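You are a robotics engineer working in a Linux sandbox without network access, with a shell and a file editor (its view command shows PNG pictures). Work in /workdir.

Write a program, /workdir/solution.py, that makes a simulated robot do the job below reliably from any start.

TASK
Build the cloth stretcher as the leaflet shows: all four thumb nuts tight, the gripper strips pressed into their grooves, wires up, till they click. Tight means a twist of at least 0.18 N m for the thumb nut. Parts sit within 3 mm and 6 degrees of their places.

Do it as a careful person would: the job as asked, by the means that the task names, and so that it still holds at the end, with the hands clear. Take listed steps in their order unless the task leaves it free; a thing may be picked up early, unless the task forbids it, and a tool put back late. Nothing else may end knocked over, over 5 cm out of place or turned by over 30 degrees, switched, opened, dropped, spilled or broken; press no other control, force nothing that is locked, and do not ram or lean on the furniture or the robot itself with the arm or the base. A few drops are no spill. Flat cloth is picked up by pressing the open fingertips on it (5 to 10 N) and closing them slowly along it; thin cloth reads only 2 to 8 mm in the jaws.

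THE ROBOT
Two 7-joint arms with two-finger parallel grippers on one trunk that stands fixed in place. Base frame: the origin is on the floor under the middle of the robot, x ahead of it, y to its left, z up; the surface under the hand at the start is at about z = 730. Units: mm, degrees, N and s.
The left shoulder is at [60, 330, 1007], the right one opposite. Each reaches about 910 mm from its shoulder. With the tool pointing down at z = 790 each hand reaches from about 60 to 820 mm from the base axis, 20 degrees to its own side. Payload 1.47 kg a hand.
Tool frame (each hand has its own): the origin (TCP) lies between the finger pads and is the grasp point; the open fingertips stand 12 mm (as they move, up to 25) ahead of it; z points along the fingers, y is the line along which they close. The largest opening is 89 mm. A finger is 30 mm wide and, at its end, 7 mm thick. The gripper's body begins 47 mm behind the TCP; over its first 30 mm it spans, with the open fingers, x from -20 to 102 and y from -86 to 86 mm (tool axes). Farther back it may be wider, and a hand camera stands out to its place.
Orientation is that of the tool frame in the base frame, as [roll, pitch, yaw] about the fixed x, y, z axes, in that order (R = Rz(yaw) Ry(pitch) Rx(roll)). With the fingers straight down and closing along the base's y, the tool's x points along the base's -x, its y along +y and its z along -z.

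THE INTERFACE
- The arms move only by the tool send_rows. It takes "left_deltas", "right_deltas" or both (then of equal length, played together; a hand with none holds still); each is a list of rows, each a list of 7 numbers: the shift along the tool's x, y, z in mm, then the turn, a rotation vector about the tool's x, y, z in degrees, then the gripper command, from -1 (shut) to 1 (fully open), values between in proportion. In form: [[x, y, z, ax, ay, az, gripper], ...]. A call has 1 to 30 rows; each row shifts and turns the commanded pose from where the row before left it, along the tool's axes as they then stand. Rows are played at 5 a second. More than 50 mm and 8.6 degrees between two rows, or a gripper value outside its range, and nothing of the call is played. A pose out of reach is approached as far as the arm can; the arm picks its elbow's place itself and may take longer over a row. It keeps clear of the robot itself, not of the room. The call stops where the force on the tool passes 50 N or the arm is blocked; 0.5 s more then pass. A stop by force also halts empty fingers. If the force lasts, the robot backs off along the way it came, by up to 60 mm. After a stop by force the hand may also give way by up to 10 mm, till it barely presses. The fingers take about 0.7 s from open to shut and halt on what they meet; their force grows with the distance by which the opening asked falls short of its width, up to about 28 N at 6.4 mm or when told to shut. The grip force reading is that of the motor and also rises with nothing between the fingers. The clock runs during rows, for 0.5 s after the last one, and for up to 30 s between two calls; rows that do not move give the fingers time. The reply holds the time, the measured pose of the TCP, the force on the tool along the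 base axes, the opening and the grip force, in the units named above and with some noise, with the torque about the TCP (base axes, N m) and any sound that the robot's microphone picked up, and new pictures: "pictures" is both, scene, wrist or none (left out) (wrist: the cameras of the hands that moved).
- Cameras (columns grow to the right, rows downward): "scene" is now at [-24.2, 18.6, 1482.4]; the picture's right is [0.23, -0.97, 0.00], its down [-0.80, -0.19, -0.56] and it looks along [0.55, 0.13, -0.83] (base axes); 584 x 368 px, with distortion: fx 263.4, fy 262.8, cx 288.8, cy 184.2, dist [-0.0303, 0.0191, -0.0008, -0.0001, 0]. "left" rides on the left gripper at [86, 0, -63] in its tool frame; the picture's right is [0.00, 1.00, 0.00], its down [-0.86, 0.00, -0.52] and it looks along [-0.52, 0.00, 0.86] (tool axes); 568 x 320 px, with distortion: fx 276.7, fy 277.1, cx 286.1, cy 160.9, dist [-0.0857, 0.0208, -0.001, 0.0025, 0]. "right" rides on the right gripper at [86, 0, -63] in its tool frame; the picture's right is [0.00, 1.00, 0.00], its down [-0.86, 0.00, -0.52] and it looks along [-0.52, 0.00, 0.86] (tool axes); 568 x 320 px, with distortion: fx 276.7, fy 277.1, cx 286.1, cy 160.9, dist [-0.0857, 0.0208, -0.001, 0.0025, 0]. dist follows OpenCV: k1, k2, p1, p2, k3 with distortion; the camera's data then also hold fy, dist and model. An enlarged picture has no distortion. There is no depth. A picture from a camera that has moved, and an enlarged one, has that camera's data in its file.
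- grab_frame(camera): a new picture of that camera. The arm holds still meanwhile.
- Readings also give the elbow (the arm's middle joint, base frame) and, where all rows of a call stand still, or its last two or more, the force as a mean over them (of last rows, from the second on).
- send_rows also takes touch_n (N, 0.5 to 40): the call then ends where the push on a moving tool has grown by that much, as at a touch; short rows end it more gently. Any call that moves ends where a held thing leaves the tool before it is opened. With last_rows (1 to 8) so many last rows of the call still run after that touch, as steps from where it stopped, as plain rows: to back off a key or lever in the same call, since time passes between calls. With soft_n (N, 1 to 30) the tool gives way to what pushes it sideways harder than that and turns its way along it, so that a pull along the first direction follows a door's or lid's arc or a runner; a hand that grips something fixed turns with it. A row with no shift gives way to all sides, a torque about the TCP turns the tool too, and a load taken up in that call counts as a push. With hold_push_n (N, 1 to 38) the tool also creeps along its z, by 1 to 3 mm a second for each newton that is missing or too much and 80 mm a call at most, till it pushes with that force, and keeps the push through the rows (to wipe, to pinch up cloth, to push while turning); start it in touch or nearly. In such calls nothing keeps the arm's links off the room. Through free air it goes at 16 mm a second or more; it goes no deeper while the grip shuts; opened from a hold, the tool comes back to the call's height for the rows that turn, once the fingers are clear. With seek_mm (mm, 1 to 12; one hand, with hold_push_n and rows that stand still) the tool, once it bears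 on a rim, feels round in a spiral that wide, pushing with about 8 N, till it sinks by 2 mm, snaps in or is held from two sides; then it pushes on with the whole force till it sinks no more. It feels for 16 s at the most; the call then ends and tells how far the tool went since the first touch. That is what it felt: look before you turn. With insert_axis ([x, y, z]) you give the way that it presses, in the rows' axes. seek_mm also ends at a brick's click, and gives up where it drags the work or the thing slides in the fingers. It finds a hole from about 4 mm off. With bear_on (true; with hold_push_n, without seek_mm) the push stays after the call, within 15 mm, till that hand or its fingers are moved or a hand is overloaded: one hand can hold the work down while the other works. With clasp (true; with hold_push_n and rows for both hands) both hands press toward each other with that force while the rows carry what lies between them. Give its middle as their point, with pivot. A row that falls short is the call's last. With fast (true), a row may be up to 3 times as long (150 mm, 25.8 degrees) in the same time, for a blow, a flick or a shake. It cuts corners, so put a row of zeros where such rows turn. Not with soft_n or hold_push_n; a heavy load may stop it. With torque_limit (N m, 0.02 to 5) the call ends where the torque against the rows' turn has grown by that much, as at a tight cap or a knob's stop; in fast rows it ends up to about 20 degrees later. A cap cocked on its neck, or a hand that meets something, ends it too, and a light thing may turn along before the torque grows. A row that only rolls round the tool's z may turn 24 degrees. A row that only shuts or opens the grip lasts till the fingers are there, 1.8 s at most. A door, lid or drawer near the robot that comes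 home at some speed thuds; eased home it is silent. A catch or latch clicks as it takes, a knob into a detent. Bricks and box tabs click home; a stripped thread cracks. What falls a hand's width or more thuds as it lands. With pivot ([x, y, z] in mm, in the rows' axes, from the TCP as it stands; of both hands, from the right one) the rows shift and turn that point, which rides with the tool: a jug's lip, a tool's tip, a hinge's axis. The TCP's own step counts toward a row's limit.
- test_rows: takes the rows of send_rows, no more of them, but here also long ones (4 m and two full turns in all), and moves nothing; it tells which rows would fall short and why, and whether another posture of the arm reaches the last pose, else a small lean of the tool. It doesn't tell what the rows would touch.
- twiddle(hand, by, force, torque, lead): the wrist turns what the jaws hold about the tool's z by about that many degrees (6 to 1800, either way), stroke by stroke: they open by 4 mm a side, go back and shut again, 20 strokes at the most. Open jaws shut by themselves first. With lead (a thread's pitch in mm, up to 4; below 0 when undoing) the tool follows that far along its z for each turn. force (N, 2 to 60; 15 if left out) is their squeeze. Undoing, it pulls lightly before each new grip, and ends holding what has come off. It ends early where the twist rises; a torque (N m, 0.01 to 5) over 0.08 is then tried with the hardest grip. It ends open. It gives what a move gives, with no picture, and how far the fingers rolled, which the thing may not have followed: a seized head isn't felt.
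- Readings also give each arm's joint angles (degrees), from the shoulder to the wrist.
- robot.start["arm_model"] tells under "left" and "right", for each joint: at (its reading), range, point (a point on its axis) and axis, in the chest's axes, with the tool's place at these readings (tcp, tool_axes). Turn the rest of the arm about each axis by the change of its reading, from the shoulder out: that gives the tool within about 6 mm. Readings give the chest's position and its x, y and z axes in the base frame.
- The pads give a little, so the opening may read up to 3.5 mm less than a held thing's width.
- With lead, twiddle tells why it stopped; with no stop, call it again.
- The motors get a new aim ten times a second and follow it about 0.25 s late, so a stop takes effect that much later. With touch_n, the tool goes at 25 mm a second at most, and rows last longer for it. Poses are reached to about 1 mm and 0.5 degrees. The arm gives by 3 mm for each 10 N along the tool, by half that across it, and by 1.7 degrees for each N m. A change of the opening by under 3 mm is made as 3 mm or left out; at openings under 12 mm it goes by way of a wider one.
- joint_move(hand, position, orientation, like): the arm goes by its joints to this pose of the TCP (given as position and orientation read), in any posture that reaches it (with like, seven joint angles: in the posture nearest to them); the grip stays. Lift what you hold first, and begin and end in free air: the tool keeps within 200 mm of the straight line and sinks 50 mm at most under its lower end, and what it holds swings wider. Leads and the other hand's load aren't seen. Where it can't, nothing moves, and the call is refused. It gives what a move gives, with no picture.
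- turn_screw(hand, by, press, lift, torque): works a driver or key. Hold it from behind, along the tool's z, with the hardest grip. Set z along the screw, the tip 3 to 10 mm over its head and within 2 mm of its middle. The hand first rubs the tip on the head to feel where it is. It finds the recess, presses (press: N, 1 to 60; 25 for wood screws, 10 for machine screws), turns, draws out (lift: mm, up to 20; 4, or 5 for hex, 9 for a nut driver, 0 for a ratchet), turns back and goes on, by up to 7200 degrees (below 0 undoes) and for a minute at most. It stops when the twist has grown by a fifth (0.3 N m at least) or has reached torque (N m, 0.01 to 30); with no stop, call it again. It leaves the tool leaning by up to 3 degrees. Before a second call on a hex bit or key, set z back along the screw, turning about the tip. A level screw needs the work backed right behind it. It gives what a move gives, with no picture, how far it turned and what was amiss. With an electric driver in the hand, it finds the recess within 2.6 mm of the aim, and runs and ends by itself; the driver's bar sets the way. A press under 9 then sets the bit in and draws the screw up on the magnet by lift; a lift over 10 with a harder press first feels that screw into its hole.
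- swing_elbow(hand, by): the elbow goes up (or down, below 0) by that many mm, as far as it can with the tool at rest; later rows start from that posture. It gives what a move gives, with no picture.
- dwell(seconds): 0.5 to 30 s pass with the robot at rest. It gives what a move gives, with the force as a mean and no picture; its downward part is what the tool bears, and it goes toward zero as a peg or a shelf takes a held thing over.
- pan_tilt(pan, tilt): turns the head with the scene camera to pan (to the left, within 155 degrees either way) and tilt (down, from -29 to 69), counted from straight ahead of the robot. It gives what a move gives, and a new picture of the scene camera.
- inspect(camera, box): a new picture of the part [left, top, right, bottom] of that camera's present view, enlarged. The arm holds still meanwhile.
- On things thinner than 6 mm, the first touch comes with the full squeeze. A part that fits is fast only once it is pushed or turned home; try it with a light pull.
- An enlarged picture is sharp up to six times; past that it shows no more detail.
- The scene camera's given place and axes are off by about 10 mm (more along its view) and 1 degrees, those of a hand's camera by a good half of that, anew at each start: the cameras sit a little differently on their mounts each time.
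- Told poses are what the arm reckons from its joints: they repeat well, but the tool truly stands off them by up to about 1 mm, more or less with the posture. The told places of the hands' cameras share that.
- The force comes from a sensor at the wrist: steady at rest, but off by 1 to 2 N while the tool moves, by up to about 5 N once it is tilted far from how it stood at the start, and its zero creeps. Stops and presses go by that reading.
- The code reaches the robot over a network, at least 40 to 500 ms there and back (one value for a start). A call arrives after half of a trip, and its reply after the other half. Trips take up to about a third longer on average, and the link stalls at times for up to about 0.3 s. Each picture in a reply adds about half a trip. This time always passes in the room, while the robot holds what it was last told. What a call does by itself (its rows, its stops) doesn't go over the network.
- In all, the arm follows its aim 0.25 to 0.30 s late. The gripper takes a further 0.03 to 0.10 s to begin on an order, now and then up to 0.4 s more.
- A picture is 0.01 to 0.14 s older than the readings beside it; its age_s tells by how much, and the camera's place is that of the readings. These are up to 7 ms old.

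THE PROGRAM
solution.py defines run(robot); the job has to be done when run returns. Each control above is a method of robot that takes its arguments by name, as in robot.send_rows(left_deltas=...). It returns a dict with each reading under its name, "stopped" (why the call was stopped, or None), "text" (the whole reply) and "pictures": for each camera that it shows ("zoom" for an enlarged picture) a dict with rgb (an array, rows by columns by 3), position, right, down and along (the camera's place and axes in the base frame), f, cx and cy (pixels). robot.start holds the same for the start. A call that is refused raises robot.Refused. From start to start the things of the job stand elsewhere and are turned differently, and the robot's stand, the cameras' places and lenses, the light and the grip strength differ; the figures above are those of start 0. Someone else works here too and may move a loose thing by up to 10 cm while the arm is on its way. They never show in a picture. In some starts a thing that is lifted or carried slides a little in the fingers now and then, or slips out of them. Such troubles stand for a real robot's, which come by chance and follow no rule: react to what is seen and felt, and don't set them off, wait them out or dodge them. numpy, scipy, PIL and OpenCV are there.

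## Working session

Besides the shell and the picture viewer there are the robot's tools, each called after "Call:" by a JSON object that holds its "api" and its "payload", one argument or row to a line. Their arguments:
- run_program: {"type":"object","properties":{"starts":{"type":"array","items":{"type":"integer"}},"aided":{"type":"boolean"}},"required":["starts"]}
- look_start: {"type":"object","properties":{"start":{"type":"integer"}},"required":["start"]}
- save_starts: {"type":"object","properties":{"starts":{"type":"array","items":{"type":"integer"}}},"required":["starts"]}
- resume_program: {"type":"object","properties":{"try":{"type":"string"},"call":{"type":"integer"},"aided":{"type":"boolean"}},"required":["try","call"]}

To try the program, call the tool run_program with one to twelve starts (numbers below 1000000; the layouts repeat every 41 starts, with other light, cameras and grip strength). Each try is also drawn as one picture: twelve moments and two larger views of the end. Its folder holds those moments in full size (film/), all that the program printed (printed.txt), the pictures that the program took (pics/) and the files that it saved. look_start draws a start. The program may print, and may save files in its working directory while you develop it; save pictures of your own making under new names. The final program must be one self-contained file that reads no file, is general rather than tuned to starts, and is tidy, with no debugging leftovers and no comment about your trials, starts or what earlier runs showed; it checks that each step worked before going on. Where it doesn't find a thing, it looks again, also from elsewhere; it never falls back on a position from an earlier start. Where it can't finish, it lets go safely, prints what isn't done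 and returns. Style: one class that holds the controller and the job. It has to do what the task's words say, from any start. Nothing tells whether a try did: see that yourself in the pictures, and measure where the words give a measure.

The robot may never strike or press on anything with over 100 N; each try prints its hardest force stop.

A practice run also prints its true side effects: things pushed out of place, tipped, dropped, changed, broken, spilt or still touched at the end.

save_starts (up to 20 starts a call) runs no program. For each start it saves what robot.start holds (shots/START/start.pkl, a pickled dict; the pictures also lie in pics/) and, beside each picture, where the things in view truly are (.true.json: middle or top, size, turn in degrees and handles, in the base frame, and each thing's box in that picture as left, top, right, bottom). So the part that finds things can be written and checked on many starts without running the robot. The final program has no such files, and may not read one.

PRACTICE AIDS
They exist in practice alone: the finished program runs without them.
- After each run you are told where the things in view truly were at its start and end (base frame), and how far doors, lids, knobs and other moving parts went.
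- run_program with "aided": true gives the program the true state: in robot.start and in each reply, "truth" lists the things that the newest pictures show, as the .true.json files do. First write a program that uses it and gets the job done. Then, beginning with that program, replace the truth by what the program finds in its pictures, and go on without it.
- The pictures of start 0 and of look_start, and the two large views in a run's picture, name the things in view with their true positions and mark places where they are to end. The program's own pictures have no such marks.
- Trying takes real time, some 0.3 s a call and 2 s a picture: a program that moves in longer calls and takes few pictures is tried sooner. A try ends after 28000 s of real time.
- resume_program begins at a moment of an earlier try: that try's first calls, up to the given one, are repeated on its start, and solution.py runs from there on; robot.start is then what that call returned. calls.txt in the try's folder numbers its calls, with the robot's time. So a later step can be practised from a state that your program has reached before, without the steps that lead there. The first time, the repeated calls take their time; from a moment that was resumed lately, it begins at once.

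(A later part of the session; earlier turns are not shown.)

```bash
cd /workdir && cat src/30_find.py
```

```text
    # ------------------------------------------------------------ finding things

    def colours(self, view):
        """How much each pixel looks like each colour of the kit, from 0 to 1."""
        if 'colours' not in view.cache:
            log = np.log(cv2.GaussianBlur(view.picture['rgb'].astype(np.float32), (0, 0), .9) + 3)
            if view.camera not in self.white:
                neutral = log[(np.ptp(log, axis=2) < .3) & (log[..., 1] >= np.percentile(log[..., 1], 60))]
                self.white[view.camera] = np.median(neutral - neutral[:, 1:2], axis=0)
            red, light, blue = cv2.split(log - self.white[view.camera])
            red, blue, warm = red - light, blue - light, red - blue
            mat = warm < -.4
            light = light - (np.median(light[mat]) + .72 if mat.mean() > .05 else np.percentile(light, 80))
            hue = red / np.maximum(warm, .05)
            view.cache['colours'] = {
                'pale': ramp(warm, .2, .28) * ramp(hue, .2, .27) * ramp(hue, .56, .49),
                'brown': ramp(red, .12, .2) * ramp(hue, .48, .55) * ramp(light, -.1, -.3),
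                'black': ramp(light, -.3, -.9) * ramp(warm, -.3, -.2) * ramp(warm, .3, .2),
                'grey': ramp(warm, -.2, -.05) * ramp(warm, .4, .3) * (.2 + ramp(warm, -.05, .25) + 1.3 * ramp(light, .1, -.9)),
                'blue': ramp(warm, -.2, -.35), 'wood': ramp(warm, .1, .4), 'vivid': ramp(red, .6, .8)}
        return view.cache['colours']

    def overhead(self, views, colour, cells, height, masked=()):
        """A map of one colour at a height above the table, each cell from the view that has it most centrally."""
        points = np.dstack([cells, np.full(cells.shape[:2], self.table + height)])
        result, nearest = np.zeros(cells.shape[:2], np.float32), np.full(cells.shape[:2], 1.)
        for view in views:
            camera = self.camera_of(view)
            pixels = project(view.picture, apply(inverse(camera), points))
            off_centre = abs(2 * pixels / view.picture['rgb'].shape[1::-1] - 1).max(2)
            hands = [(view.tools[hand], gripper_boxes(view.widths[hand]) + [[-5], [5]]) for hand in HANDS]
            free = 1 - silhouette(view.picture, camera, placed(*hands, *masked))
            result = np.where(off_centre < nearest, sample(self.colours(view)[colour] * free, pixels), result)
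            nearest = np.minimum(nearest, off_centre)
        return result

    def sightings(self, views, kind, middle, span, count, masked=()):
        """Likely poses of a kind of part within span (x, y) of middle, by colour and size, the best first."""
        shape = SHAPES[kind]
        pitch = 4 if kind == 'base' else 2
        x, y = (np.arange(c - s, c + s, pitch) for c, s in zip(middle, span))
        cells = np.dstack(np.meshgrid(x, y))
        low, high = (self.overhead(views, shape.colour, cells, 5 + share * shape.size[2], masked) for share in (.25, .9))
        match, headings = bar_matches((np.minimum(low, high) * 2 + low + high) / 4, shape.size[0] - 4, shape.size[1] - 3, pitch)
        found = []
        while len(found) < count and match.max() > .2:
            cell = np.unravel_index(match.argmax(), match.shape)
            pose = shift(*cells[cell], self.table + 6) @ turn(z=headings[cell])
            found.append(Record(pose=pose, match=match[cell]))
            offset = abs((cells - cells[cell]) @ pose[:2, :2])
            match[(offset < (.6 * shape.size[0], 9 if kind == 'cheek' else .6 * shape.size[1] + 4)).all(2)] = 0
        return found

    def ground(self, point):
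        """The height of the base, the mat or the table under a point."""
        return self.table + max((height for thing, height in ((self.mat, 8), (self.base, 26))
                                 if (abs(apply(inverse(thing.pose), point)[:2]) < thing.shape.size[:2] / 2).all()), default=0)

    def rested(self, kind, spot, roll):
        """A part that lies at a spot, rolled about its length."""
        part = self.new_part(kind, spot @ turn(x=roll) @ shift(*-SHAPES[kind].middle))
        part.pose[2, 3] += self.ground(spot[:3, 3]) - lowest(part.pose, part.shape.bulk)
        return part

    def tint(self, views, part):
        """How far the part's place in the views has the part's colour."""
        values = []
        for view in views:
            mask = silhouette(view.picture, self.camera_of(view), placed((self.pose_of(part, view.tools), part.shape.solid)))
            values.append(self.colours(view)[part.shape.colour][mask > 0])
        values = np.concatenate(values)
        return float(values.clip(0, 1).mean()) if len(values) else 0.

    def showing(self, views, point, room):
        """The views that may show something within room of the point."""
        local = [apply(inverse(self.camera_of(view)), point) for view in views]
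        return [view for view, p in zip(views, local)
                if within(view.picture, project(view.picture, p), -room * view.picture['f'] / max(p[2], 1))]

    def candidates(self, views, kind, spots, rolls):
        """Parts fitted at each spot in each roll, with scores from 0 to 1."""
        found = []
        for spot, roll in itertools.product(spots, rolls):
            part = self.rested(kind, spot.pose, roll)
            near = self.showing(views, spot.pose[:3, 3], part.shape.size[0] / 2)
            sigma = (4, 4, 3, 14, 14, 1) if kind == 'nut' else (11 if kind == 'strip' else 6, 4, 2.5, 5, 2, 2)
            part.likeness = self.search(near, part, spot.pose[:3, :3], sigma)
            part.fit = self.fit(near, [part], [(part, (3, 3, 2, 6, 6, 3))], (2.5, 1.8, 1.2, 1))[0]
            part.tint, part.match = self.tint(near, part), spot.match
            part.score = min(part.fit.share * (1.25 if kind == 'nut' else 1), 1) * ramp(part.tint, .2, .65) * ramp(part.fit.count, 10, 30)
            found.append(part)
        return found

    def find_leaflet(self, view):
        """Finds the leaflet behind the mat by the pattern of its drawings, as something to keep clear of."""
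        wood = cv2.GaussianBlur(self.colours(view)['wood'], (0, 0), 2.5)
        x, y = np.meshgrid(np.arange(120, 380, 3.), np.arange(-200, 200, 3.))
        feet = apply(self.mat.pose, np.c_[x.ravel(), y.ravel(), 0 * x.ravel()])
        options = []
        for angle in range(-30, 31, 2):
            axes = (self.mat.pose @ turn(z=angle))[:3, :3]
            drawn, blank = (sample(wood, project(view.picture, apply(inverse(self.camera_of(view)), feet[:, None] + spots @ axes.T)))
                            for spots in (DRAWN, BLANK))
            match = drawn.mean(1) - blank.mean(1)
            options.append((match.max(), angle, frame(axes, feet[match.argmax()])))
        match, _, pose = max(options)
        return Record(pose=pose, boxes=LEAFLET) if match > .15 else None

    def lock_on(self, views, error):
        """Finds the base in views from one stand and sets an error frame of theirs so that it shows in its known place."""
        base, known, stand = self.base, self.base.pose, views[0].stand
        spots = self.sightings(views, 'base', known[:2, 3], (230, 230), 1)
        if not spots:
            raise Trouble('the base is not in sight')
        start = shift(*(spots[0].pose - known)[:2, 3]) @ known
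        sight, options = start[:3, 3] - self.camera_of(views[0])[:3, 3], []
        for depth in (-.025, 0, .025):
            base.pose = shift(*depth * sight) @ start
            self.search(views, base, swing(UP, sight)[:3, :3], (3, 3, 6, .7, .7, 1))
            result = self.fit(views, [base], [(base, (5, 5, 8, 1, 1, 1))], (3, 2, 1.3, 1))[0]
            options.append((result.evidence, depth, base.pose))
        base.pose = known
        error.pose = inverse(stand) @ known @ inverse(max(options)[2]) @ stand @ error.pose
        return max(options)[0]

    def scene_views(self):
        """The table in enlarged pictures from the head."""
        middle = self.base.pose[:3, 3]
        return [view for x, y in itertools.product((-110, 200), (-520, -200, 120, 440))
                if (view := self.zoom_on('scene', middle + [(x + a, y + b, 0) for a in (-160, 160) for b in (-165, 165)]))]

    def find_parts(self, views, kinds, middle, span, least=.45):
        """Adds the loose parts that the views show, as many of each kind as are missing."""
        for kind in kinds:
            missing = len(PLACES[kind]) - sum(part.kind == kind for part in self.parts)
            if not missing:
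                continue
            masked = [(self.pose_of(part), part.shape.solid) for part in self.parts if part.carrier not in HANDS]
            masked += [(f.pose, f.boxes) for f in self.fixtures if f.boxes is LEAFLET]
            spots = self.sightings(views, kind, middle, span, missing + (10 if kind in ('strip', 'cheek') else 4), masked)
            spots = [spot for spot in spots if self.noted(self.mirages, kind, spot.pose) < 2]
            if kind == 'cheek':
                spots += [Record(pose=self.mat.pose @ shift(0, y), match=1) for y in STANDS]
            found = self.candidates(views, kind, spots, (0, 90, 25, -25) if kind == 'strip' else (0,))
            for part in sorted(found, key=lambda part: -part.score - (part.match if kind == 'nut' else 0)):
                if missing and part.score > least and gap(placed((part.pose, part.shape.solid)), placed(*masked)) > -5:
                    self.parts.append(part)
                    masked.append((part.pose, part.shape.solid))
                    missing -= 1

    @staticmethod
    def noted(notes, kind, pose):
        """How many of the notes (kind, point) are about this kind of part at this spot."""
        return sum(other == kind and norm(pose[:2, 3] - point[:2]) < 15 for other, point in notes)

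    def find_clutter(self, views):
        """Small things of a strong colour that do not belong to the kit, as something to keep clear of."""
        cells = np.dstack(np.meshgrid(np.arange(-200, 380, 3.), np.arange(-760, 620, 3.))) + self.mat.pose[:2, 3]
        masked = [(self.pose_of(part), part.shape.bulk + [[-6], [6]]) for part in self.parts if part.carrier not in HANDS]
        vivid = self.overhead(views, 'vivid', cells, 20, masked + [(f.pose, f.boxes) for f in self.fixtures])
        _, _, stats, middles = cv2.connectedComponentsWithStats((vivid > .5).astype(np.uint8))
        return [Record(pose=shift(*cells[int(row), int(column)], self.table), boxes=boxes((-22, 22, -22, 22, 0, 46)))
                for (_, _, width, height, area), (column, row) in zip(stats, middles) if area > 35 and 6 < min(width, height) <= max(width, height) < 24]

    def find_seated(self, views):
        """Counts in the parts of the present step that show in their places without being known there."""
        for kind in [kind for kind in PLACES if self.open_places(kind)][:1]:
            for place in self.open_places(kind):
                part = self.new_part(kind, place @ shift(z=4 if kind == 'nut' else 0))
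                part.carrier, part.place = 'base', place
                near = self.showing(views, self.pose_of(part)[:3, 3], part.shape.size[0] / 2)
                result = self.fit(near, [part], [(part, (.5, .5, 2 if kind == 'nut' else .5, .2, .2, .2))], (2.5, 1.6, 1))[0]
                self.note('seated?', kind, result, self.tint(near, part))
                if result.share > .7 and self.tint(near, part) > .5 and self.noted(self.mirages, kind, self.pose_of(part)) < 2:
                    part.sure = True
                    self.parts.append(part)

    def take_stock(self, wide, views):
        """Finds the mat, the leaflet, clutter and all loose parts in pictures from the head."""
        self.parts = [part for part in self.parts if part is self.base or part.carrier]
        self.fixtures = [Record(pose=self.mat.pose, boxes=np.r_[self.mat.shape.solid, CHEEK_STANDS])]
        self.fixtures += filter(None, [self.find_leaflet(wide)])
        self.find_seated(views)
        self.find_parts(views, ('cheek', 'side rail', 'brace', 'cross rail', 'strip', 'nut'), self.mat.pose[:2, 3] + (80, -50), (300, 630))
        self.fixtures += self.find_clutter(views)

    def speckle(self, views, part, roll):
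        """How speckled one long face of a strip looks, or None if no view shows that face."""
        pose = part.pose @ shift(*part.shape.middle) @ turn(x=roll)
        face = np.dstack(np.meshgrid(np.arange(-62, 62, .3), np.arange(-4.5, 4.5, .3), 8 if roll % 180 else 6.5))
        values = []
        for view in views:
            camera = self.camera_of(view)
            if unit(camera[:3, 3] - pose[:3, 3]) @ pose[:3, 2] > .35:
                pixels = project(view.picture, apply(inverse(camera) @ pose, face))
                light = np.log(sample(view.picture['rgb'][..., 1].astype(np.float32), pixels) + 10)
                shown = within(view.picture, pixels).all(0)
                if shown.sum() > 100:
                    speckle = (cv2.blur(light, (3, 3)) - cv2.blur(light, (11, 3)))[:, shown]
                    values.append(float(np.median([piece.std(1) for piece in np.array_split(speckle, 8, axis=1)])))
        return max(values, default=None)

    def level(self, part):
        """Lays a nearly level part flat if it cannot be leaning on the mat's edge; tells whether it did."""
        middle, axis = apply(part.pose, part.shape.middle), abs(part.pose[2, :3]).argmax()
        up = part.pose[:3, axis] * np.sign(part.pose[2, axis])
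        clear = gap(placed((part.pose, part.shape.bulk)), placed((self.mat.pose, self.mat.shape.solid))) > 1
        if angle_between(up, UP) > 14 or not (clear or self.ground(middle) > self.table) or (part.kind == 'nut' and axis != 2):
            return False
        pose = shift(*middle) @ swing(up, UP) @ shift(*-middle) @ part.pose
        drop = lowest(pose, part.shape.bulk) - self.ground(middle)
        if abs(drop) < 5:
            part.pose = shift(z=-drop) @ pose
        return abs(drop) < 5

    def identify(self, views, kind, spot):
        """The part at or about a spot, in the rest pose that fits the views best."""
        if kind == 'nut':
            spot = frame(self.mat.pose[:3, :3], spot[:3, 3])
            poses = [(0, 0), (0, 180), *itertools.product(range(0, 360, 90), (28, 55)), *itertools.product(range(0, 360, 30), [90])]
            further = [(shift(x, y) @ spot, roll) for x in (-12, 0, 12) for y in (-12, 0, 12) for roll in (0, 180)]
        else:
            poses = [(0, roll) for roll in ((0, 25, -25, 90) if kind == 'strip' else (0, 25, -25, 90, -90, 180))]
            further = [(spot @ shift(x, y) @ turn(z=yaw), 0) for x in (-55, -28, 0, 28, 55) for y in (-9, 0, 9) for yaw in (-13, -6, 0, 6, 13)]
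        part = max((self.try_pose(views, kind, spot @ turn(z=yaw), roll) for yaw, roll in poses), key=lambda part: part.rank)
        if part.fit.share < (.72 if kind == 'nut' else .8):
            lead = max((self.try_pose(views, kind, *guess) for guess in further), key=lambda part: part.rank)
            spot = shift(*apply(lead.pose, lead.shape.middle)) @ turn(z=heading(lead.pose[:3, 0]))
            part = max(part, lead, *[self.try_pose(views, kind, spot @ turn(z=yaw), roll) for yaw, roll in poses], key=lambda part: part.rank)
        sigma = (2, 2, .7, .05, .05, 2) if self.level(part) else (2, 2, 2, 4, 4, 2)
        part.fit = self.fit(views, [part], [(part, sigma), *self.stations(views)], (1.5, 1, .7, .7))[0]
        return part

    def try_pose(self, views, kind, spot, roll):
        """A part fitted from this spot and roll, with its rank among such tries. A strip's wires tell its upper side."""
        part = self.candidates(views, kind, [Record(pose=spot, match=1)], [roll])[0]
        part.rank = (part.fit.share + part.likeness / 2) * ramp(part.tint, .2, .5)
        if kind == 'strip':
            upper, left, lower, right = (self.speckle(views, part, face) for face in (0, 90, 180, 270))
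            if (lower or 0) > WIRY or (upper is not None and upper < WIRY):
                part.pose = part.pose @ shift(z=part.shape.size[2]) @ turn(x=180)
            part.rank -= .3 * (max(left or 0, right or 0) > WIRY) + .1 * (part.pose[2, 2] < -.5)
        return part

    def calibrate(self):
        """Finds the base, then corrects the mounts of all three cameras on it."""
        for pan in (0, 35, -35):
            self.call('pan_tilt', pan=pan, tilt=52)
            wide = self.snap('scene')
            spots = self.sightings([wide], 'base', (550, 0), (450, 750), 1)
            if spots and spots[0].match > .6:
                break
        else:
            raise Trouble('the base is not in sight')
        base = self.base = self.new_part('base', shift(z=2) @ spots[0].pose)
        base.sure, self.parts = True, [base]
        close, options = [self.zoom_on('scene', corners(base), 30)], []
        for yaw in wrap(heading(base.pose[:3, 0]) + np.array([0, 90]), 180):
            base.pose = shift(*base.pose[:3, 3]) @ turn(z=yaw)
            options.append((self.lock_on(close, Record(pose=np.eye(4))), yaw))
        base.pose = shift(*base.pose[:3, 3]) @ turn(z=max(options)[1])
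        views = []
        for hand in HANDS:
            self.colours(self.snap(hand))
            for twist, tilt in ((-130, 31), (-45, 0), (45, 31), (130, 0)):
                middle = base.pose[:3, 3]
                toward = (turn(z=heading(middle - self.shoulder[hand]) + twist * SIDE[hand]) @ turn(y=tilt))[:3, 2]
                self.travel(hand, self.viewpoint(hand, middle, 380, toward, twist * SIDE[hand]).pose)
                views.append(self.zoom_on(hand, corners(base), 40))
                self.lock_on(views[-1:], views[-1].station)
            self.park(hand)
        free = [(base, (30, 30, 3, .2, .2, 5)), *[(self.mount[hand], (6, 6, 9, .6, .6, .6)) for hand in HANDS]]
        if self.fit(views, [base], free + self.stations(views, but_last=False), (2, 1.5, 1, .7, .7))[0].share < .75:
            raise Trouble('the cameras do not agree on the base')
        base.pose = shift(*base.pose[:3, 3]) @ turn(z=heading(base.pose[:3, 0]))
        self.table = base.pose[2, 3] - 8
        views, error = self.scene_views(), (self.mount['scene'], (10, 10, 15, 1, 1, 1))
        self.lock_on(views, self.mount['scene'])
        self.fit(views, [base], [error], (2, 1.3))
        self.find_mat(views)
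        self.fit(views, [base, self.mat], [error, (self.mat, (5, 5, .2, .02, .02, 1))], (3, 2.5, 2, 1.5, 1))
        self.take_stock(self.snap('scene'), views)

    def find_mat(self, views):
        cells = np.dstack(np.meshgrid(np.arange(-300, 300, 3.), np.arange(-600, 600, 3.))) + self.base.pose[:2, 3]
        blue = cv2.morphologyEx(np.uint8(self.overhead(views, 'blue', cells, 8) > .5), cv2.MORPH_OPEN, np.ones((5, 5)))
        if blue.sum() < 3000:
            raise Trouble('the mat is not in sight')
        middle, size, angle = cv2.minAreaRect(np.float32(cells[blue > 0]))
        self.mat = self.new_part('mat', shift(*middle, self.table) @ turn(z=wrap(angle + 90 * (size[0] > size[1]), 180)))
        self.search(views, self.mat, np.eye(3), (4, 4, .1, .01, .01, .4))

    def survey(self):
        """Looks over the whole table anew, with the arms out of the way."""
        for hand in HANDS:
            self.park(hand)
        views = self.scene_views()
        self.locate_base(views, [(self.base, (3, 3, .3, .02, .02, 1))])
        self.take_stock(self.snap('scene'), views)

    def built(self):
        return [part for part in self.parts if part is self.base or part.carrier == 'base']

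    def locate_base(self, views, frames, without=None):
        """Fits the base with all that is on it; if it has been moved, looks for it further afield."""
        base, before, options = self.base, self.base.pose, []
        for sigma in (0, 4, 8):
            base.pose = before
            for spot in self.sightings(views, 'base', before[:2, 3], (260, 260), 1) if sigma == 8 else ():
                yaw = wrap(heading(spot.pose[:3, 0]) - heading(before[:3, 0]), 90)
                base.pose = shift(*(spot.pose - before)[:2, 3]) @ before @ turn(z=yaw)
            if sigma:
                self.search(views, base, np.eye(3), (sigma, sigma, .3, .02, .02, sigma / 3))
            results = self.fit(views, [part for part in self.built() if part is not without], frames, (4, 2.5, 1.5, 1))
            overall = sum(result.share * result.count for result in results) / max(1, sum(result.count for result in results))
            options.append((max(overall, results[0].share - .1), sigma, base.pose))
            if options[-1][0] > .7:
                return
        share, _, base.pose = max(options)
        if share < .5:
            base.pose = before
            raise Trouble('the base does not show where it was')

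    def sweep(self, kind):
        """Looks for a missing part with the hand cameras, all over the table."""
        for y, x in itertools.product((-320, -30, 300, -560, 520), (-110, 170)):
            middle = apply(self.mat.pose, (x, y, 0))
            stand = min((self.viewpoint(hand, middle, 400, across=self.mat.pose[:3, 1]) for hand in HANDS), key=lambda stand: stand.cost)
            if stand.cost < np.inf:
                self.park(OTHER[stand.hand])
                self.travel(stand.hand, stand.pose)
                self.find_parts(self.tiles(stand.hand), [kind], middle[:2], (230, 300))
                if self.loose(kind):
                    return

    def loose(self, kind=None):
        return [part for part in self.parts if part is not self.base and not part.carrier and kind in (None, part.kind)]

    def examine(self, rough):
        """Looks closely at a loose part from above and aslant; returns it as it truly lies."""
        kind, middle, along = rough.kind, apply(rough.pose, rough.shape.middle), rough.pose[:3, 0]
        distance, across = (200, None) if kind == 'nut' else (280, along)
        above = min((self.viewpoint(hand, middle, distance, across=across) for hand in HANDS), key=lambda stand: stand.cost)
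        hand, views = above.hand, []
        self.park(OTHER[hand])
        sides = (0, 90, 180, 270) if kind == 'nut' else (90, 270)
        for slant in (False, True):
            stand = above if not slant else min(
                (self.viewpoint(hand, middle, distance, UP + .8 * apply(turn(z=side), along), across=across) for side in sides),
                key=lambda stand: stand.cost)
            self.travel(hand, stand.pose)
            views.append(self.zoom_on(hand, corners(rough), 20 if rough.score > .8 or kind == 'nut' else 60))
        self.parts = [part for part in self.parts if part is not rough]
        part = self.identify(views, kind, shift(*middle) @ turn(z=heading(along)))
        if part.fit.share < .55 or part.tint < .35 or part.fit.count < 40:
            self.mirages.append((kind, middle))
            raise Trouble(f'no {kind} lies where one was seen')
        part.sure = True
        self.parts.append(part)
        return part
```

```bash
cd /workdir && cat src/40_pick.py src/60_fasten.py src/70_run.py
```

```text
    # ------------------------------------------------------------ planning grasps

    @staticmethod
    def grasps(kind, pose):
        """Ways to take a part from its upper side, each with the tool's pose in the part's frame, the cheapest first."""
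        shape, hold = SHAPES[kind], HOLDS[kind]
        middle = pose @ shift(*shape.middle)
        if kind == 'nut':
            flat = abs(pose[2, 2]) > .99
            yaws = range(0, 360, 15) if flat else heading(pose[:3, 2]) + np.array([0, 180])
            sides, width = [shift(*middle[:3, 3]) @ turn(z=yaw) for yaw in yaws], shape.size[1]
            half = 7 * abs(pose[2, 2]) + 13 * norm(pose[:2, 2]) * (.6 if abs(pose[2, 2]) > .3 else 1)
        else:
            roll = max((0, 90, 180, 270), key=lambda roll: (middle @ turn(x=roll))[2, 2])
            sides = [middle @ turn(x=roll) @ turn(z=yaw) for yaw in (0, 180)]
            width, half = shape.size[[2, 1] if roll % 180 else [1, 2]] / (1, 2)
        options = []
        ends = (-.42 * shape.size[0], .42 * shape.size[0]) if shape.size[0] > 200 else ()
        steepest = 60 if kind == 'nut' else 48
        for spot, (rank, height), lean in itertools.product(hold.spots + ends, enumerate(hold.heights), range(-steepest, steepest + 1, 12)):
            tip = min(height, max(2 * half - 6, 3)) - half + 16 * abs(np.sin(np.radians(lean)))
            local = shift(spot, 0, tip) @ turn(y=lean) @ FINGERS_DOWN @ shift(z=-fingertip(width))
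            for side in sides:
                tool = inverse(pose) @ side @ local
                if side is sides[0] and gap(placed((tool, gripper_boxes(width + 8)[-5:])), placed((np.eye(4), shape.bulk))) < 3:
                    break
                options.append(Record(tool=tool, width=width, firm=spot not in ends,
                                      cost=(spot / 45) ** 2 + .4 * rank + abs(lean) / 24 + (lean / 30) ** 2))
        return sorted(options, key=lambda grasp: grasp.cost)

    def effort(self, hand, pose, width, obstacles, rise=0., twist_limit=150):
        """What it costs to work at this pose with the jaws this wide; infinite if out of reach or in the way of things."""
        strain = max(self.strain(hand, shift(z=up) @ pose, twist_limit) for up in {0, rise})
        if strain == np.inf:
            return strain
        spans = gripper_boxes(width)
        spans[:, 0, 2] -= 40
        if gap(placed((pose, spans)), self.parked[OTHER[hand]], 1) < 0:
            return np.inf
        tips, body = gap(placed((pose, spans[:2])), obstacles, 5), gap(placed((pose, spans[2:])), obstacles, 15)
        return strain + (15 - body) / 10 if tips > .9 and body > 3 else np.inf

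    def pick_effort(self, hand, pose, grasp, obstacles):
        """The cost of taking a part that lies in this pose, and the opening to come with."""
        for room, extra in ((14, 0), (7, .7)):
            cost = self.effort(hand, pose @ grasp.tool, grasp.width + room, obstacles)
            if cost < np.inf:
                return cost + extra, grasp.width + room
        return np.inf, None

    def open_places(self, kind):
        taken = [part.place for part in self.parts if part.kind == kind and part.carrier == 'base']
        return [place for place in PLACES[kind] if all(apart(place, other)[0] > 1 for other in taken)]

    def best_place(self, hand, kind, grasp, obstacles):
        """The easiest of the open places for a part in this grasp: its cost and the part's pose on the base."""
        options = [(np.inf, None)]
        if grasp.firm and -grasp.tool[2, 2] > (.98 if kind == 'nut' else .6) and abs(grasp.tool[2, 1]) < .1:
            for place in self.open_places(kind):
                yaws = [-self.polar(hand, self.base.pose @ place @ grasp.tool)[5]] if kind == 'nut' else (0, 180)
                for yaw in yaws:
                    tool = self.base.pose @ place @ shift(z=1.5) @ turn(z=yaw) @ grasp.tool
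                    cost = self.effort(hand, tool, grasp.width + 8, obstacles, HOLDS[kind].depth + 12)
                    options.append((cost, place @ turn(z=yaw)))
        return min(options, key=lambda option: option[0])

    def direct_plan(self, part, pose):
        """The best hand and grasp to take a part from this pose straight to a place, or None."""
        obstacles, best = self.obstacles([part]), None
        for grasp, hand in itertools.product(self.grasps(part.kind, pose), HANDS):
            if best and grasp.cost >= best.cost:
                break
            if self.strain(hand, pose @ grasp.tool) < np.inf:
                cost = grasp.cost + self.best_place(hand, part.kind, grasp, obstacles)[0]
                if cost < (best.cost if best else np.inf):
                    effort, opening = self.pick_effort(hand, pose, grasp, obstacles)
                    if cost + effort < (best.cost if best else np.inf):
                        best = Record(hand=hand, grasp=grasp, opening=opening, cost=cost + effort)
        return best

    def pick_plans(self, part, pose, extra=()):
        """All ways to take a part up from this pose, roughly the best first."""
        obstacles = self.obstacles([part], extra)
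        for grasp, hand in itertools.product(self.grasps(part.kind, pose), HANDS):
            effort, opening = self.pick_effort(hand, pose, grasp, obstacles)
            if effort < np.inf:
                yield Record(hand=hand, grasp=grasp, opening=opening, cost=grasp.cost + effort)

    def free_spots(self, part):
        """Level poses on the mat with room around the part, those between the hands first."""
        obstacles, spots = self.obstacles([part], self.building_site(part.kind)), []
        room = part.shape.bulk + [[-16], [16]]
        room[:, :, 2] = 1.5, 60
        here = inverse(self.mat.pose) @ self.pose_of(part)
        nearby = [shift(*here[:2, 3]) @ turn(z=heading(here[:3, 0])) @ shift(0, y) for y in (14, -14, 11, -11, 20, -20)]
        grid = [shift(x, y) @ turn(z=yaw) for x in range(-150, 151, 25) for y in range(-425, 426, 25)
                for yaw in ((0,) if part.kind == 'nut' else (0, 45, 90, 135))]
        grid.sort(key=lambda spot: max(norm((apply(self.mat.pose, spot[:3, 3]) - self.shoulder[hand])[:2]) for hand in HANDS))
        for spot in (nearby if part.kind == 'brace' else []) + grid:
            pose = self.mat.pose @ shift(z=8) @ spot
            overhang = abs(apply(spot, [(s * .3 * part.shape.size[0], 0, 0) for s in (-1, 1)]))[:, :2] - (160, 435)
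            if overhang.max() <= 0 and gap(placed((pose, room)), obstacles, 1) > 0:
                spots.append(pose)
        return spots

    @staticmethod
    def rests(kind, grasp):
        """Costs and poses over a spot in which a part in this grasp can be let go. A tilted nut falls flat by itself."""
        axis = unit(grasp.tool[:3, 1] * (1, 1, 0)) if kind == 'nut' else np.array([1., 0, 0])
        hand = gripper_boxes(grasp.width + 10)
        for angle in (0, 30, -30, 90, -90, 180) if kind == 'nut' else (0, 90, -90, 180):
            rest = turn(*angle * axis) @ shift(*-SHAPES[kind].middle)
            tool, underside = rest @ grasp.tool, lowest(rest, SHAPES[kind].bulk)
            drop = max(0, underside - lowest(tool, hand[:2]) + 1.5)
            if tool[2, 2] < -.45 and abs(tool[2, 1]) < .5 and drop < 6 and lowest(tool, hand[2:]) > underside - drop + 3:
                yield (angle / 20) ** 2 + drop / 2 + 6 * (1 + tool[2, 2]), shift(z=drop - underside) @ rest

    def way_down(self, part, plans, good=lambda pose: True):
        """One of the plans and a pose on a free spot to lay the part down in, if possible the right way up and such that good(pose)."""
        options = sorted(((plan.cost + cost, plan, rest) for plan in plans for cost, rest in self.rests(part.kind, plan.grasp)),
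                         key=lambda option: option[0])
        options = [option for option in options if option[0] < options[0][0] + 6]
        options = [option for hand in HANDS for option in [option for option in options if option[1].hand == hand][:5]]
        options.sort(key=lambda option: option[0])
        obstacles, spots = self.obstacles([part]), self.free_spots(part)
        for limit in (1.5, 4):
            for spot, (_, plan, rest) in itertools.product(spots[:160], options):
                poses = [spot @ turn(z=yaw) @ rest for yaw in range(0, 360, 45 if part.kind == 'nut' else 180)]
                efforts = [self.effort(plan.hand, pose @ plan.grasp.tool, plan.grasp.width + 10, obstacles, 25) for pose in poses]
                pose = poses[np.argmin(efforts)]
                if min(efforts) < limit and (rest[2, 2] < .8 or good(spot)):
                    return plan, pose
        return None, None

    # ------------------------------------------------------------ taking up and putting down

    def take(self, part, plan):
        """Takes a part up: the grip, a short lift and a look at how it sits."""
        hand = plan.hand
        self.park(OTHER[hand])
        self.seize(part, plan)
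        self.back_off(hand, shift(z=30) @ self.aim[hand], (8, 3))
        self.feel(hand, self.snap(hand))

    def seize(self, part, plan):
        """Grips a part after a last look and a guarded approach."""
        hand, grasp = plan.hand, plan.grasp
        self.grip[hand] = 2 * plan.opening / OPEN - 1
        self.travel(hand, self.pose_of(part) @ grasp.tool @ shift(z=-55))
        view, before = self.snap(hand), part.pose
        result = self.fit([view], [part], [(part, (1.2, 1.2, .6, .5, .5, .7))], (3, 2, 1.2, .8))[0]
        if result.share < .45 or self.tint([view], part) < .3:
            part.pose = before
            raise Trouble(f'the {part.kind} is no longer where it was')
        goal = self.pose_of(part) @ grasp.tool
        self.close_on(hand, goal, grasp.width, part.kind)
        part.pose = inverse(grasp.tool)
        part.pose[[0, 2], 3] -= (inverse(goal) @ self.tool(hand))[[0, 2], 3]
        part.carrier, part.grasp, self.held[hand] = hand, grasp, part

    def reach_in(self, hand, goal, kind):
        """Moves the open fingers in around something, ready to stop at a touch."""
        self.line(hand, goal @ shift(z=-24))
        if self.line(hand, goal, (5, 3), touch_n=7)['stopped'] and apart(self.tool(hand), goal)[0] > 2:
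            self.line(hand, goal @ shift(z=-55))
            self.give_up(hand, goal, f'the fingers met something beside the {kind}')

    def close_on(self, hand, goal, width, kind):
        opening = self.width(hand)
        self.reach_in(hand, goal, kind)
        self.set_jaws(hand, 0)
        if not -4.5 < self.width(hand) - width < 4:
            self.set_jaws(hand, max(opening, self.width(hand) + 8))
            self.line(hand, goal @ shift(z=-55))
            self.give_up(hand, goal, f'the fingers did not close well on the {kind}')

    def back_off(self, hand, pose, pace=(12, 4)):
        """A straight move to a pose, or as near to it as the arm reaches."""
        self.line(hand, self.from_polar(hand, self.within_reach(hand, self.polar(hand, pose))), pace)

    def feel(self, hand, view):
        """Checks how the held part sits between the pads, and follows it if it has slid."""
        part = self.held[hand]
        share = self.fit([view], [part], [(part, (.6, .3, .6, .3, .3, .3))], (2, 1.4, 1, .7))[0].share
        for sigma in (1.5, 5):
            if share < .65:
                before = part.pose
                self.search([view], part, np.eye(3), (sigma, .2, .7 * sigma, .2, sigma, .2))
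                better = self.fit([view], [part], [(part, (1, .3, 1, .3, 1, .3))], (1.5, 1, .7))[0].share
                share, part.pose = (better, part.pose) if better > share + .15 else (share, before)
        part.grasp = Record(tool=inverse(part.pose), width=part.grasp.width, firm=part.grasp.firm, cost=0.)

    def let_go(self, hand, carrier=None, room=10):
        """Opens the jaws a little and backs away along the fingers."""
        part, tool = self.held[hand], self.tool(hand)
        part.pose = (inverse(self.base.pose) if carrier else np.eye(4)) @ tool @ part.pose
        part.carrier, self.held[hand] = carrier, None
        self.set_jaws(hand, part.grasp.width + room)
        self.back_off(hand, self.aim[hand] @ shift(z=-48))

    def put_down(self, hand, pose):
        """Sets the held part down in this pose."""
        part = self.held[hand]
        self.travel(hand, shift(z=20) @ pose @ inverse(part.pose))
        self.feel(hand, self.snap(hand))
        goal = pose @ inverse(part.pose)
        self.line(hand, shift(z=10) @ goal)
        self.line(hand, shift(z=-1.5) @ goal, (3, 3), touch_n=3)
        self.let_go(hand)
        part.sure = False

    def set_aside(self, hand, good=lambda pose: True):
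        """Lays the held part down on a free spot."""
        part = self.held[hand]
        plans = [Record(hand=hand, grasp=part.grasp, cost=0.)]
        pose = self.way_down(part, plans, good)[1]
        pose = self.way_down(part, plans)[1] if pose is None else pose
        if pose is None:
            raise Trouble(f'there is no room to lay the {part.kind} down')
        self.put_down(hand, pose)

    def move_aside(self, part, good):
        """Lays a part down anew, the right way up or nearer to that, and such that good(pose); tells whether there was a way."""
        if part.kind != 'nut' and part.pose[2, 2] < .7 and self.roll_over(part, good):
            return True
        plan, pose = self.way_down(part, list(self.pick_plans(part, part.pose)), good)
        if plan:
            self.take(part, plan)
            self.put_down(plan.hand, pose)
        return plan is not None

    def handovers(self, part, plan):
        """Ways to pass a bar to the other hand a quarter turn nearer to upright: cost, the bar's pose and the other's grasp."""
        giver, taker, obstacles = plan.hand, OTHER[plan.hand], self.obstacles([part])
        faces = [turn(x=roll) for roll in (0, 90, -90, 180)]
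        first = min(faces, key=lambda face: face[:3, 2] @ plan.grasp.tool[:3, 2])
        second = next(face for face in faces if abs(face[:3, 2] @ first[:3, 2]) < .5)
        fingers = placed((plan.grasp.tool, gripper_boxes(plan.grasp.width + 14)))
        grasps = [grasp for grasp in self.grasps(part.kind, inverse(second)) if grasp.firm
                  and gap(placed((grasp.tool, gripper_boxes(grasp.width + 14))), fingers) > 10][:4]
        sides = [np.array([0, s * SIDE[giver], 1]) / np.sqrt(2) for s in (1, -1)]
        normals = [first[:3, 2], second[:3, 2]]
        slant = frame(np.c_[(*sides, np.cross(*sides))] @ np.c_[(*normals, np.cross(*normals))].T, 0)
        for grasp, x, y, z, yaw in itertools.product(grasps, (400, 480), (-120, 0, 120), (80, 190), (-20, 0, 20)):
            pose = shift(x, y, self.table + z) @ turn(z=yaw) @ slant
            tools = (giver, pose @ plan.grasp.tool), (taker, pose @ grasp.tool)
            cost = grasp.cost + z / 100 + sum(self.strain(hand, tool) + (self.polar(hand, tool)[5] / 120) ** 2 for hand, tool in tools)
            if cost < np.inf and gap(placed((pose, part.shape.bulk), *[(tool, gripper_boxes(50)) for _, tool in tools]), obstacles) > 25:
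                yield cost, pose, grasp

    def roll_over(self, part, good):
        """Turns a bar that lies on its side or back by passing it from hand to hand; tells whether there was a way."""
        plans = sorted(self.pick_plans(part, part.pose), key=lambda plan: plan.cost)[:16]
        options = [(plan.cost + cost, plan, pose, grasp) for plan in plans for cost, pose, grasp in self.handovers(part, plan)]
        if not options:
            return False
        _, plan, pose, grasp = min(options, key=lambda option: option[0])
        giver, taker = plan.hand, OTHER[plan.hand]
        self.take(part, plan)
        self.travel(giver, pose @ inverse(part.pose))
        self.feel(giver, self.snap(giver))
        self.seize(part, Record(hand=taker, grasp=grasp, opening=grasp.width + 14))
        self.held[giver] = None
        self.set_jaws(giver, plan.grasp.width + 14)
        self.back_off(giver, self.aim[giver] @ shift(z=-70))
        self.park(giver)
        self.feel(taker, self.snap(taker))
        self.set_aside(taker, good)
        return True

    # ------------------------------------------------------------ fastening

    def tighten(self, nut):
        """Turns a nut down its stud till the twist rises, and checks that it bears on the rail."""
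        def around(hand, height):
            axis = (self.base.pose @ nut.place @ shift(*self.rims('nut', nut.place).mean(0)[:2], height + 3))[:3, 3]
            return shift(*axis) @ turn(z=heading(axis - self.shoulder[hand]) + 75) @ FINGERS_DOWN @ shift(z=-fingertip(width))

        width, tight = nut.shape.size[1], False
        hand = min(HANDS, key=lambda hand: self.strain(hand, around(hand, 24)) + apart(self.tool(hand), around(hand, 24))[0] / 500)
        for _ in range(7):
            self.check_seated(nut, self.hover(hand, around(hand, 24), width + 12, nut), HOLDS['nut'].home)
            height = self.ends(nut, nut.place)[:, 2].mean()
            if tight and height < 2.5:
                nut.fast = True
                return
            self.reach_in(hand, around(hand, max(height, 0)), 'nut')
            reply = self.call('twiddle', hand=hand, by=1200, force=15, torque=TIGHT, lead=THREAD_PITCH)
            tight = 'rose to the torque' in (reply['stopped'] or '')
            nut.pose = nut.place @ shift(z=max(0, height - THREAD_PITCH * reply.get('fingers rolled', 0) / 360))
            self.back_off(hand, shift(z=22) @ self.aim[hand])
        raise Trouble('the nut does not get tight')

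    def press_pose(self, strip, spot):
        """The best hand, and its pose in the base's frame, to press on a spot along a strip with shut fingers."""
        obstacles, options = self.obstacles([strip]), []
        for hand, yaw, lean in itertools.product(HANDS, range(0, 360, 30), (0, 12, -12, 24, -24)):
            if lean or yaw % 180 == 0:
                pose = strip.place @ shift(spot, 0, 16) @ turn(z=yaw) @ turn(y=lean) @ FINGERS_DOWN @ shift(-13 * np.sign(lean), 0, -fingertip(0))
                cost = self.effort(hand, self.base.pose @ pose, 0, obstacles, 30) + abs(lean) / 12 + abs(wrap(yaw, 180)) / 90
                options.append((cost + apart(self.tool(hand), self.base.pose @ pose)[0] / 1000, len(options), hand, pose))
        if min(options)[0] == np.inf:
            raise Trouble('no hand reaches the strip to press it')
        return min(options)[2:]

    def press(self, strip):
        """Presses a strip down, a little harder at each step, till it clicks."""
        for spot in (0, -30, 30):
            hand, pose = self.press_pose(strip, spot)
            self.check_seated(strip, self.hover(hand, shift(z=30) @ self.base.pose @ pose, 0, strip), HOLDS['strip'].home)
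            self.line(hand, shift(z=6) @ self.base.pose @ pose)
            heard = self.line(hand, shift(z=-5) @ self.base.pose @ pose, (1.6, 2), touch_n=4).get('heard', '')
            while 'snap' not in heard and self.load(hand)[2] < HARDEST_PRESS and (self.tool(hand) - self.base.pose @ pose)[2, 3] > -6:
                step = np.r_[(GIVE * self.load(hand))[:2], -2.5]
                heard = self.line(hand, shift(*step) @ self.aim[hand], (1.3, 2)).get('heard', '')
            self.note('pressed', heard, self.load(hand), (self.tool(hand) - self.base.pose @ pose)[:3, 3])
            self.line(hand, shift(z=35) @ self.aim[hand], (6, 2))
            self.check_seated(strip, self.hover(hand, shift(z=30) @ self.base.pose @ pose, 30, strip), HOLDS['strip'].home)
            if 'snap' in heard:
                strip.fast = True
                return
        raise Trouble('the strip does not click')

    # ------------------------------------------------------------ the job

    def get_ready(self):
        for hand in HANDS:
            self.unwind(hand)
        self.calibrate()

    def next_step(self, kind):
        """Does the next thing that this step of the leaflet needs."""
        unfastened = [part for part in self.built() if part.kind == kind and not part.fast]
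        if unfastened and kind in ('nut', 'strip'):
            (self.tighten if kind == 'nut' else self.press)(unfastened[0])
        elif unfastened:
            part = unfastened[0]
            hand = min(HANDS, key=lambda hand: norm(self.pose_of(part)[:3, 3] - self.shoulder[hand]))
            stand = self.viewpoint(hand, self.pose_of(part)[:3, 3], 300).pose
            self.check_seated(part, self.hover(hand, stand, OPEN, part), HOLDS[kind].home)
            part.fast = True
        else:
            self.make_room()
            if kind not in ('cheek', 'brace') and apart(self.working_pose(), self.base.pose)[0] > 1:
                self.slide_base(self.working_pose())
            self.add(kind)

    def missing(self, kind):
        return len(PLACES[kind]) - sum(part.kind == kind and part.fast for part in self.parts)

    def free_hands(self):
        """Draws both hands back and lays down what they hold."""
        for hand in sorted(HANDS, key=lambda hand: -self.tool(hand)[2, 3]):
            part = self.held[hand]
            if not part:
                self.set_jaws(hand, max(self.width(hand) + 8, 20))
            if self.clearance(hand, self.tool(hand), self.obstacles()) < 10:
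                self.back_off(hand, shift(z=20 + (HOLDS[part.kind].depth if part else 20)) @ self.aim[hand], (5, 3))
        for hand in HANDS:
            if self.held[hand]:
                self.park(OTHER[hand])
                self.set_aside(hand)

    def persist(self, done, step, tries):
        """Repeats a step till done() holds. After a trouble it frees the hands and looks the table over."""
        shaken = False
        while not done():
            try:
                if shaken and self.mat:
                    self.free_hands()
                    self.survey()
                shaken = False
                step()
                self.dead_ends.clear()
            except Trouble as trouble:
                self.note('TROUBLE', trouble)
                shaken, tries = True, tries - 1
                if not tries:
                    raise

    def run(self):
        try:
            self.persist(lambda: self.fixtures, self.get_ready, 3)
            home = self.base.pose
            for kind in PLACES:
                self.persist(lambda: not self.missing(kind), lambda: self.next_step(kind), 12)
            self.persist(lambda: apart(self.base.pose, home)[0] < 40, lambda: self.slide_base(home), 2)
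        except Trouble as trouble:
            print(f'Stopped: {trouble}.')
        for leave in (self.free_hands, *[lambda hand=hand: self.park(hand) for hand in HANDS]):
            try:
                leave()
            except Trouble as trouble:
                print(f'While leaving: {trouble}.')
        undone = [f'{self.missing(kind)} x {kind}' for kind in PLACES if self.missing(kind)]
        print('Not done: ' + ', '.join(undone) + '.' if undone else 'The stretcher is built.')


def run(robot):
    StretcherJob(robot).run()
```

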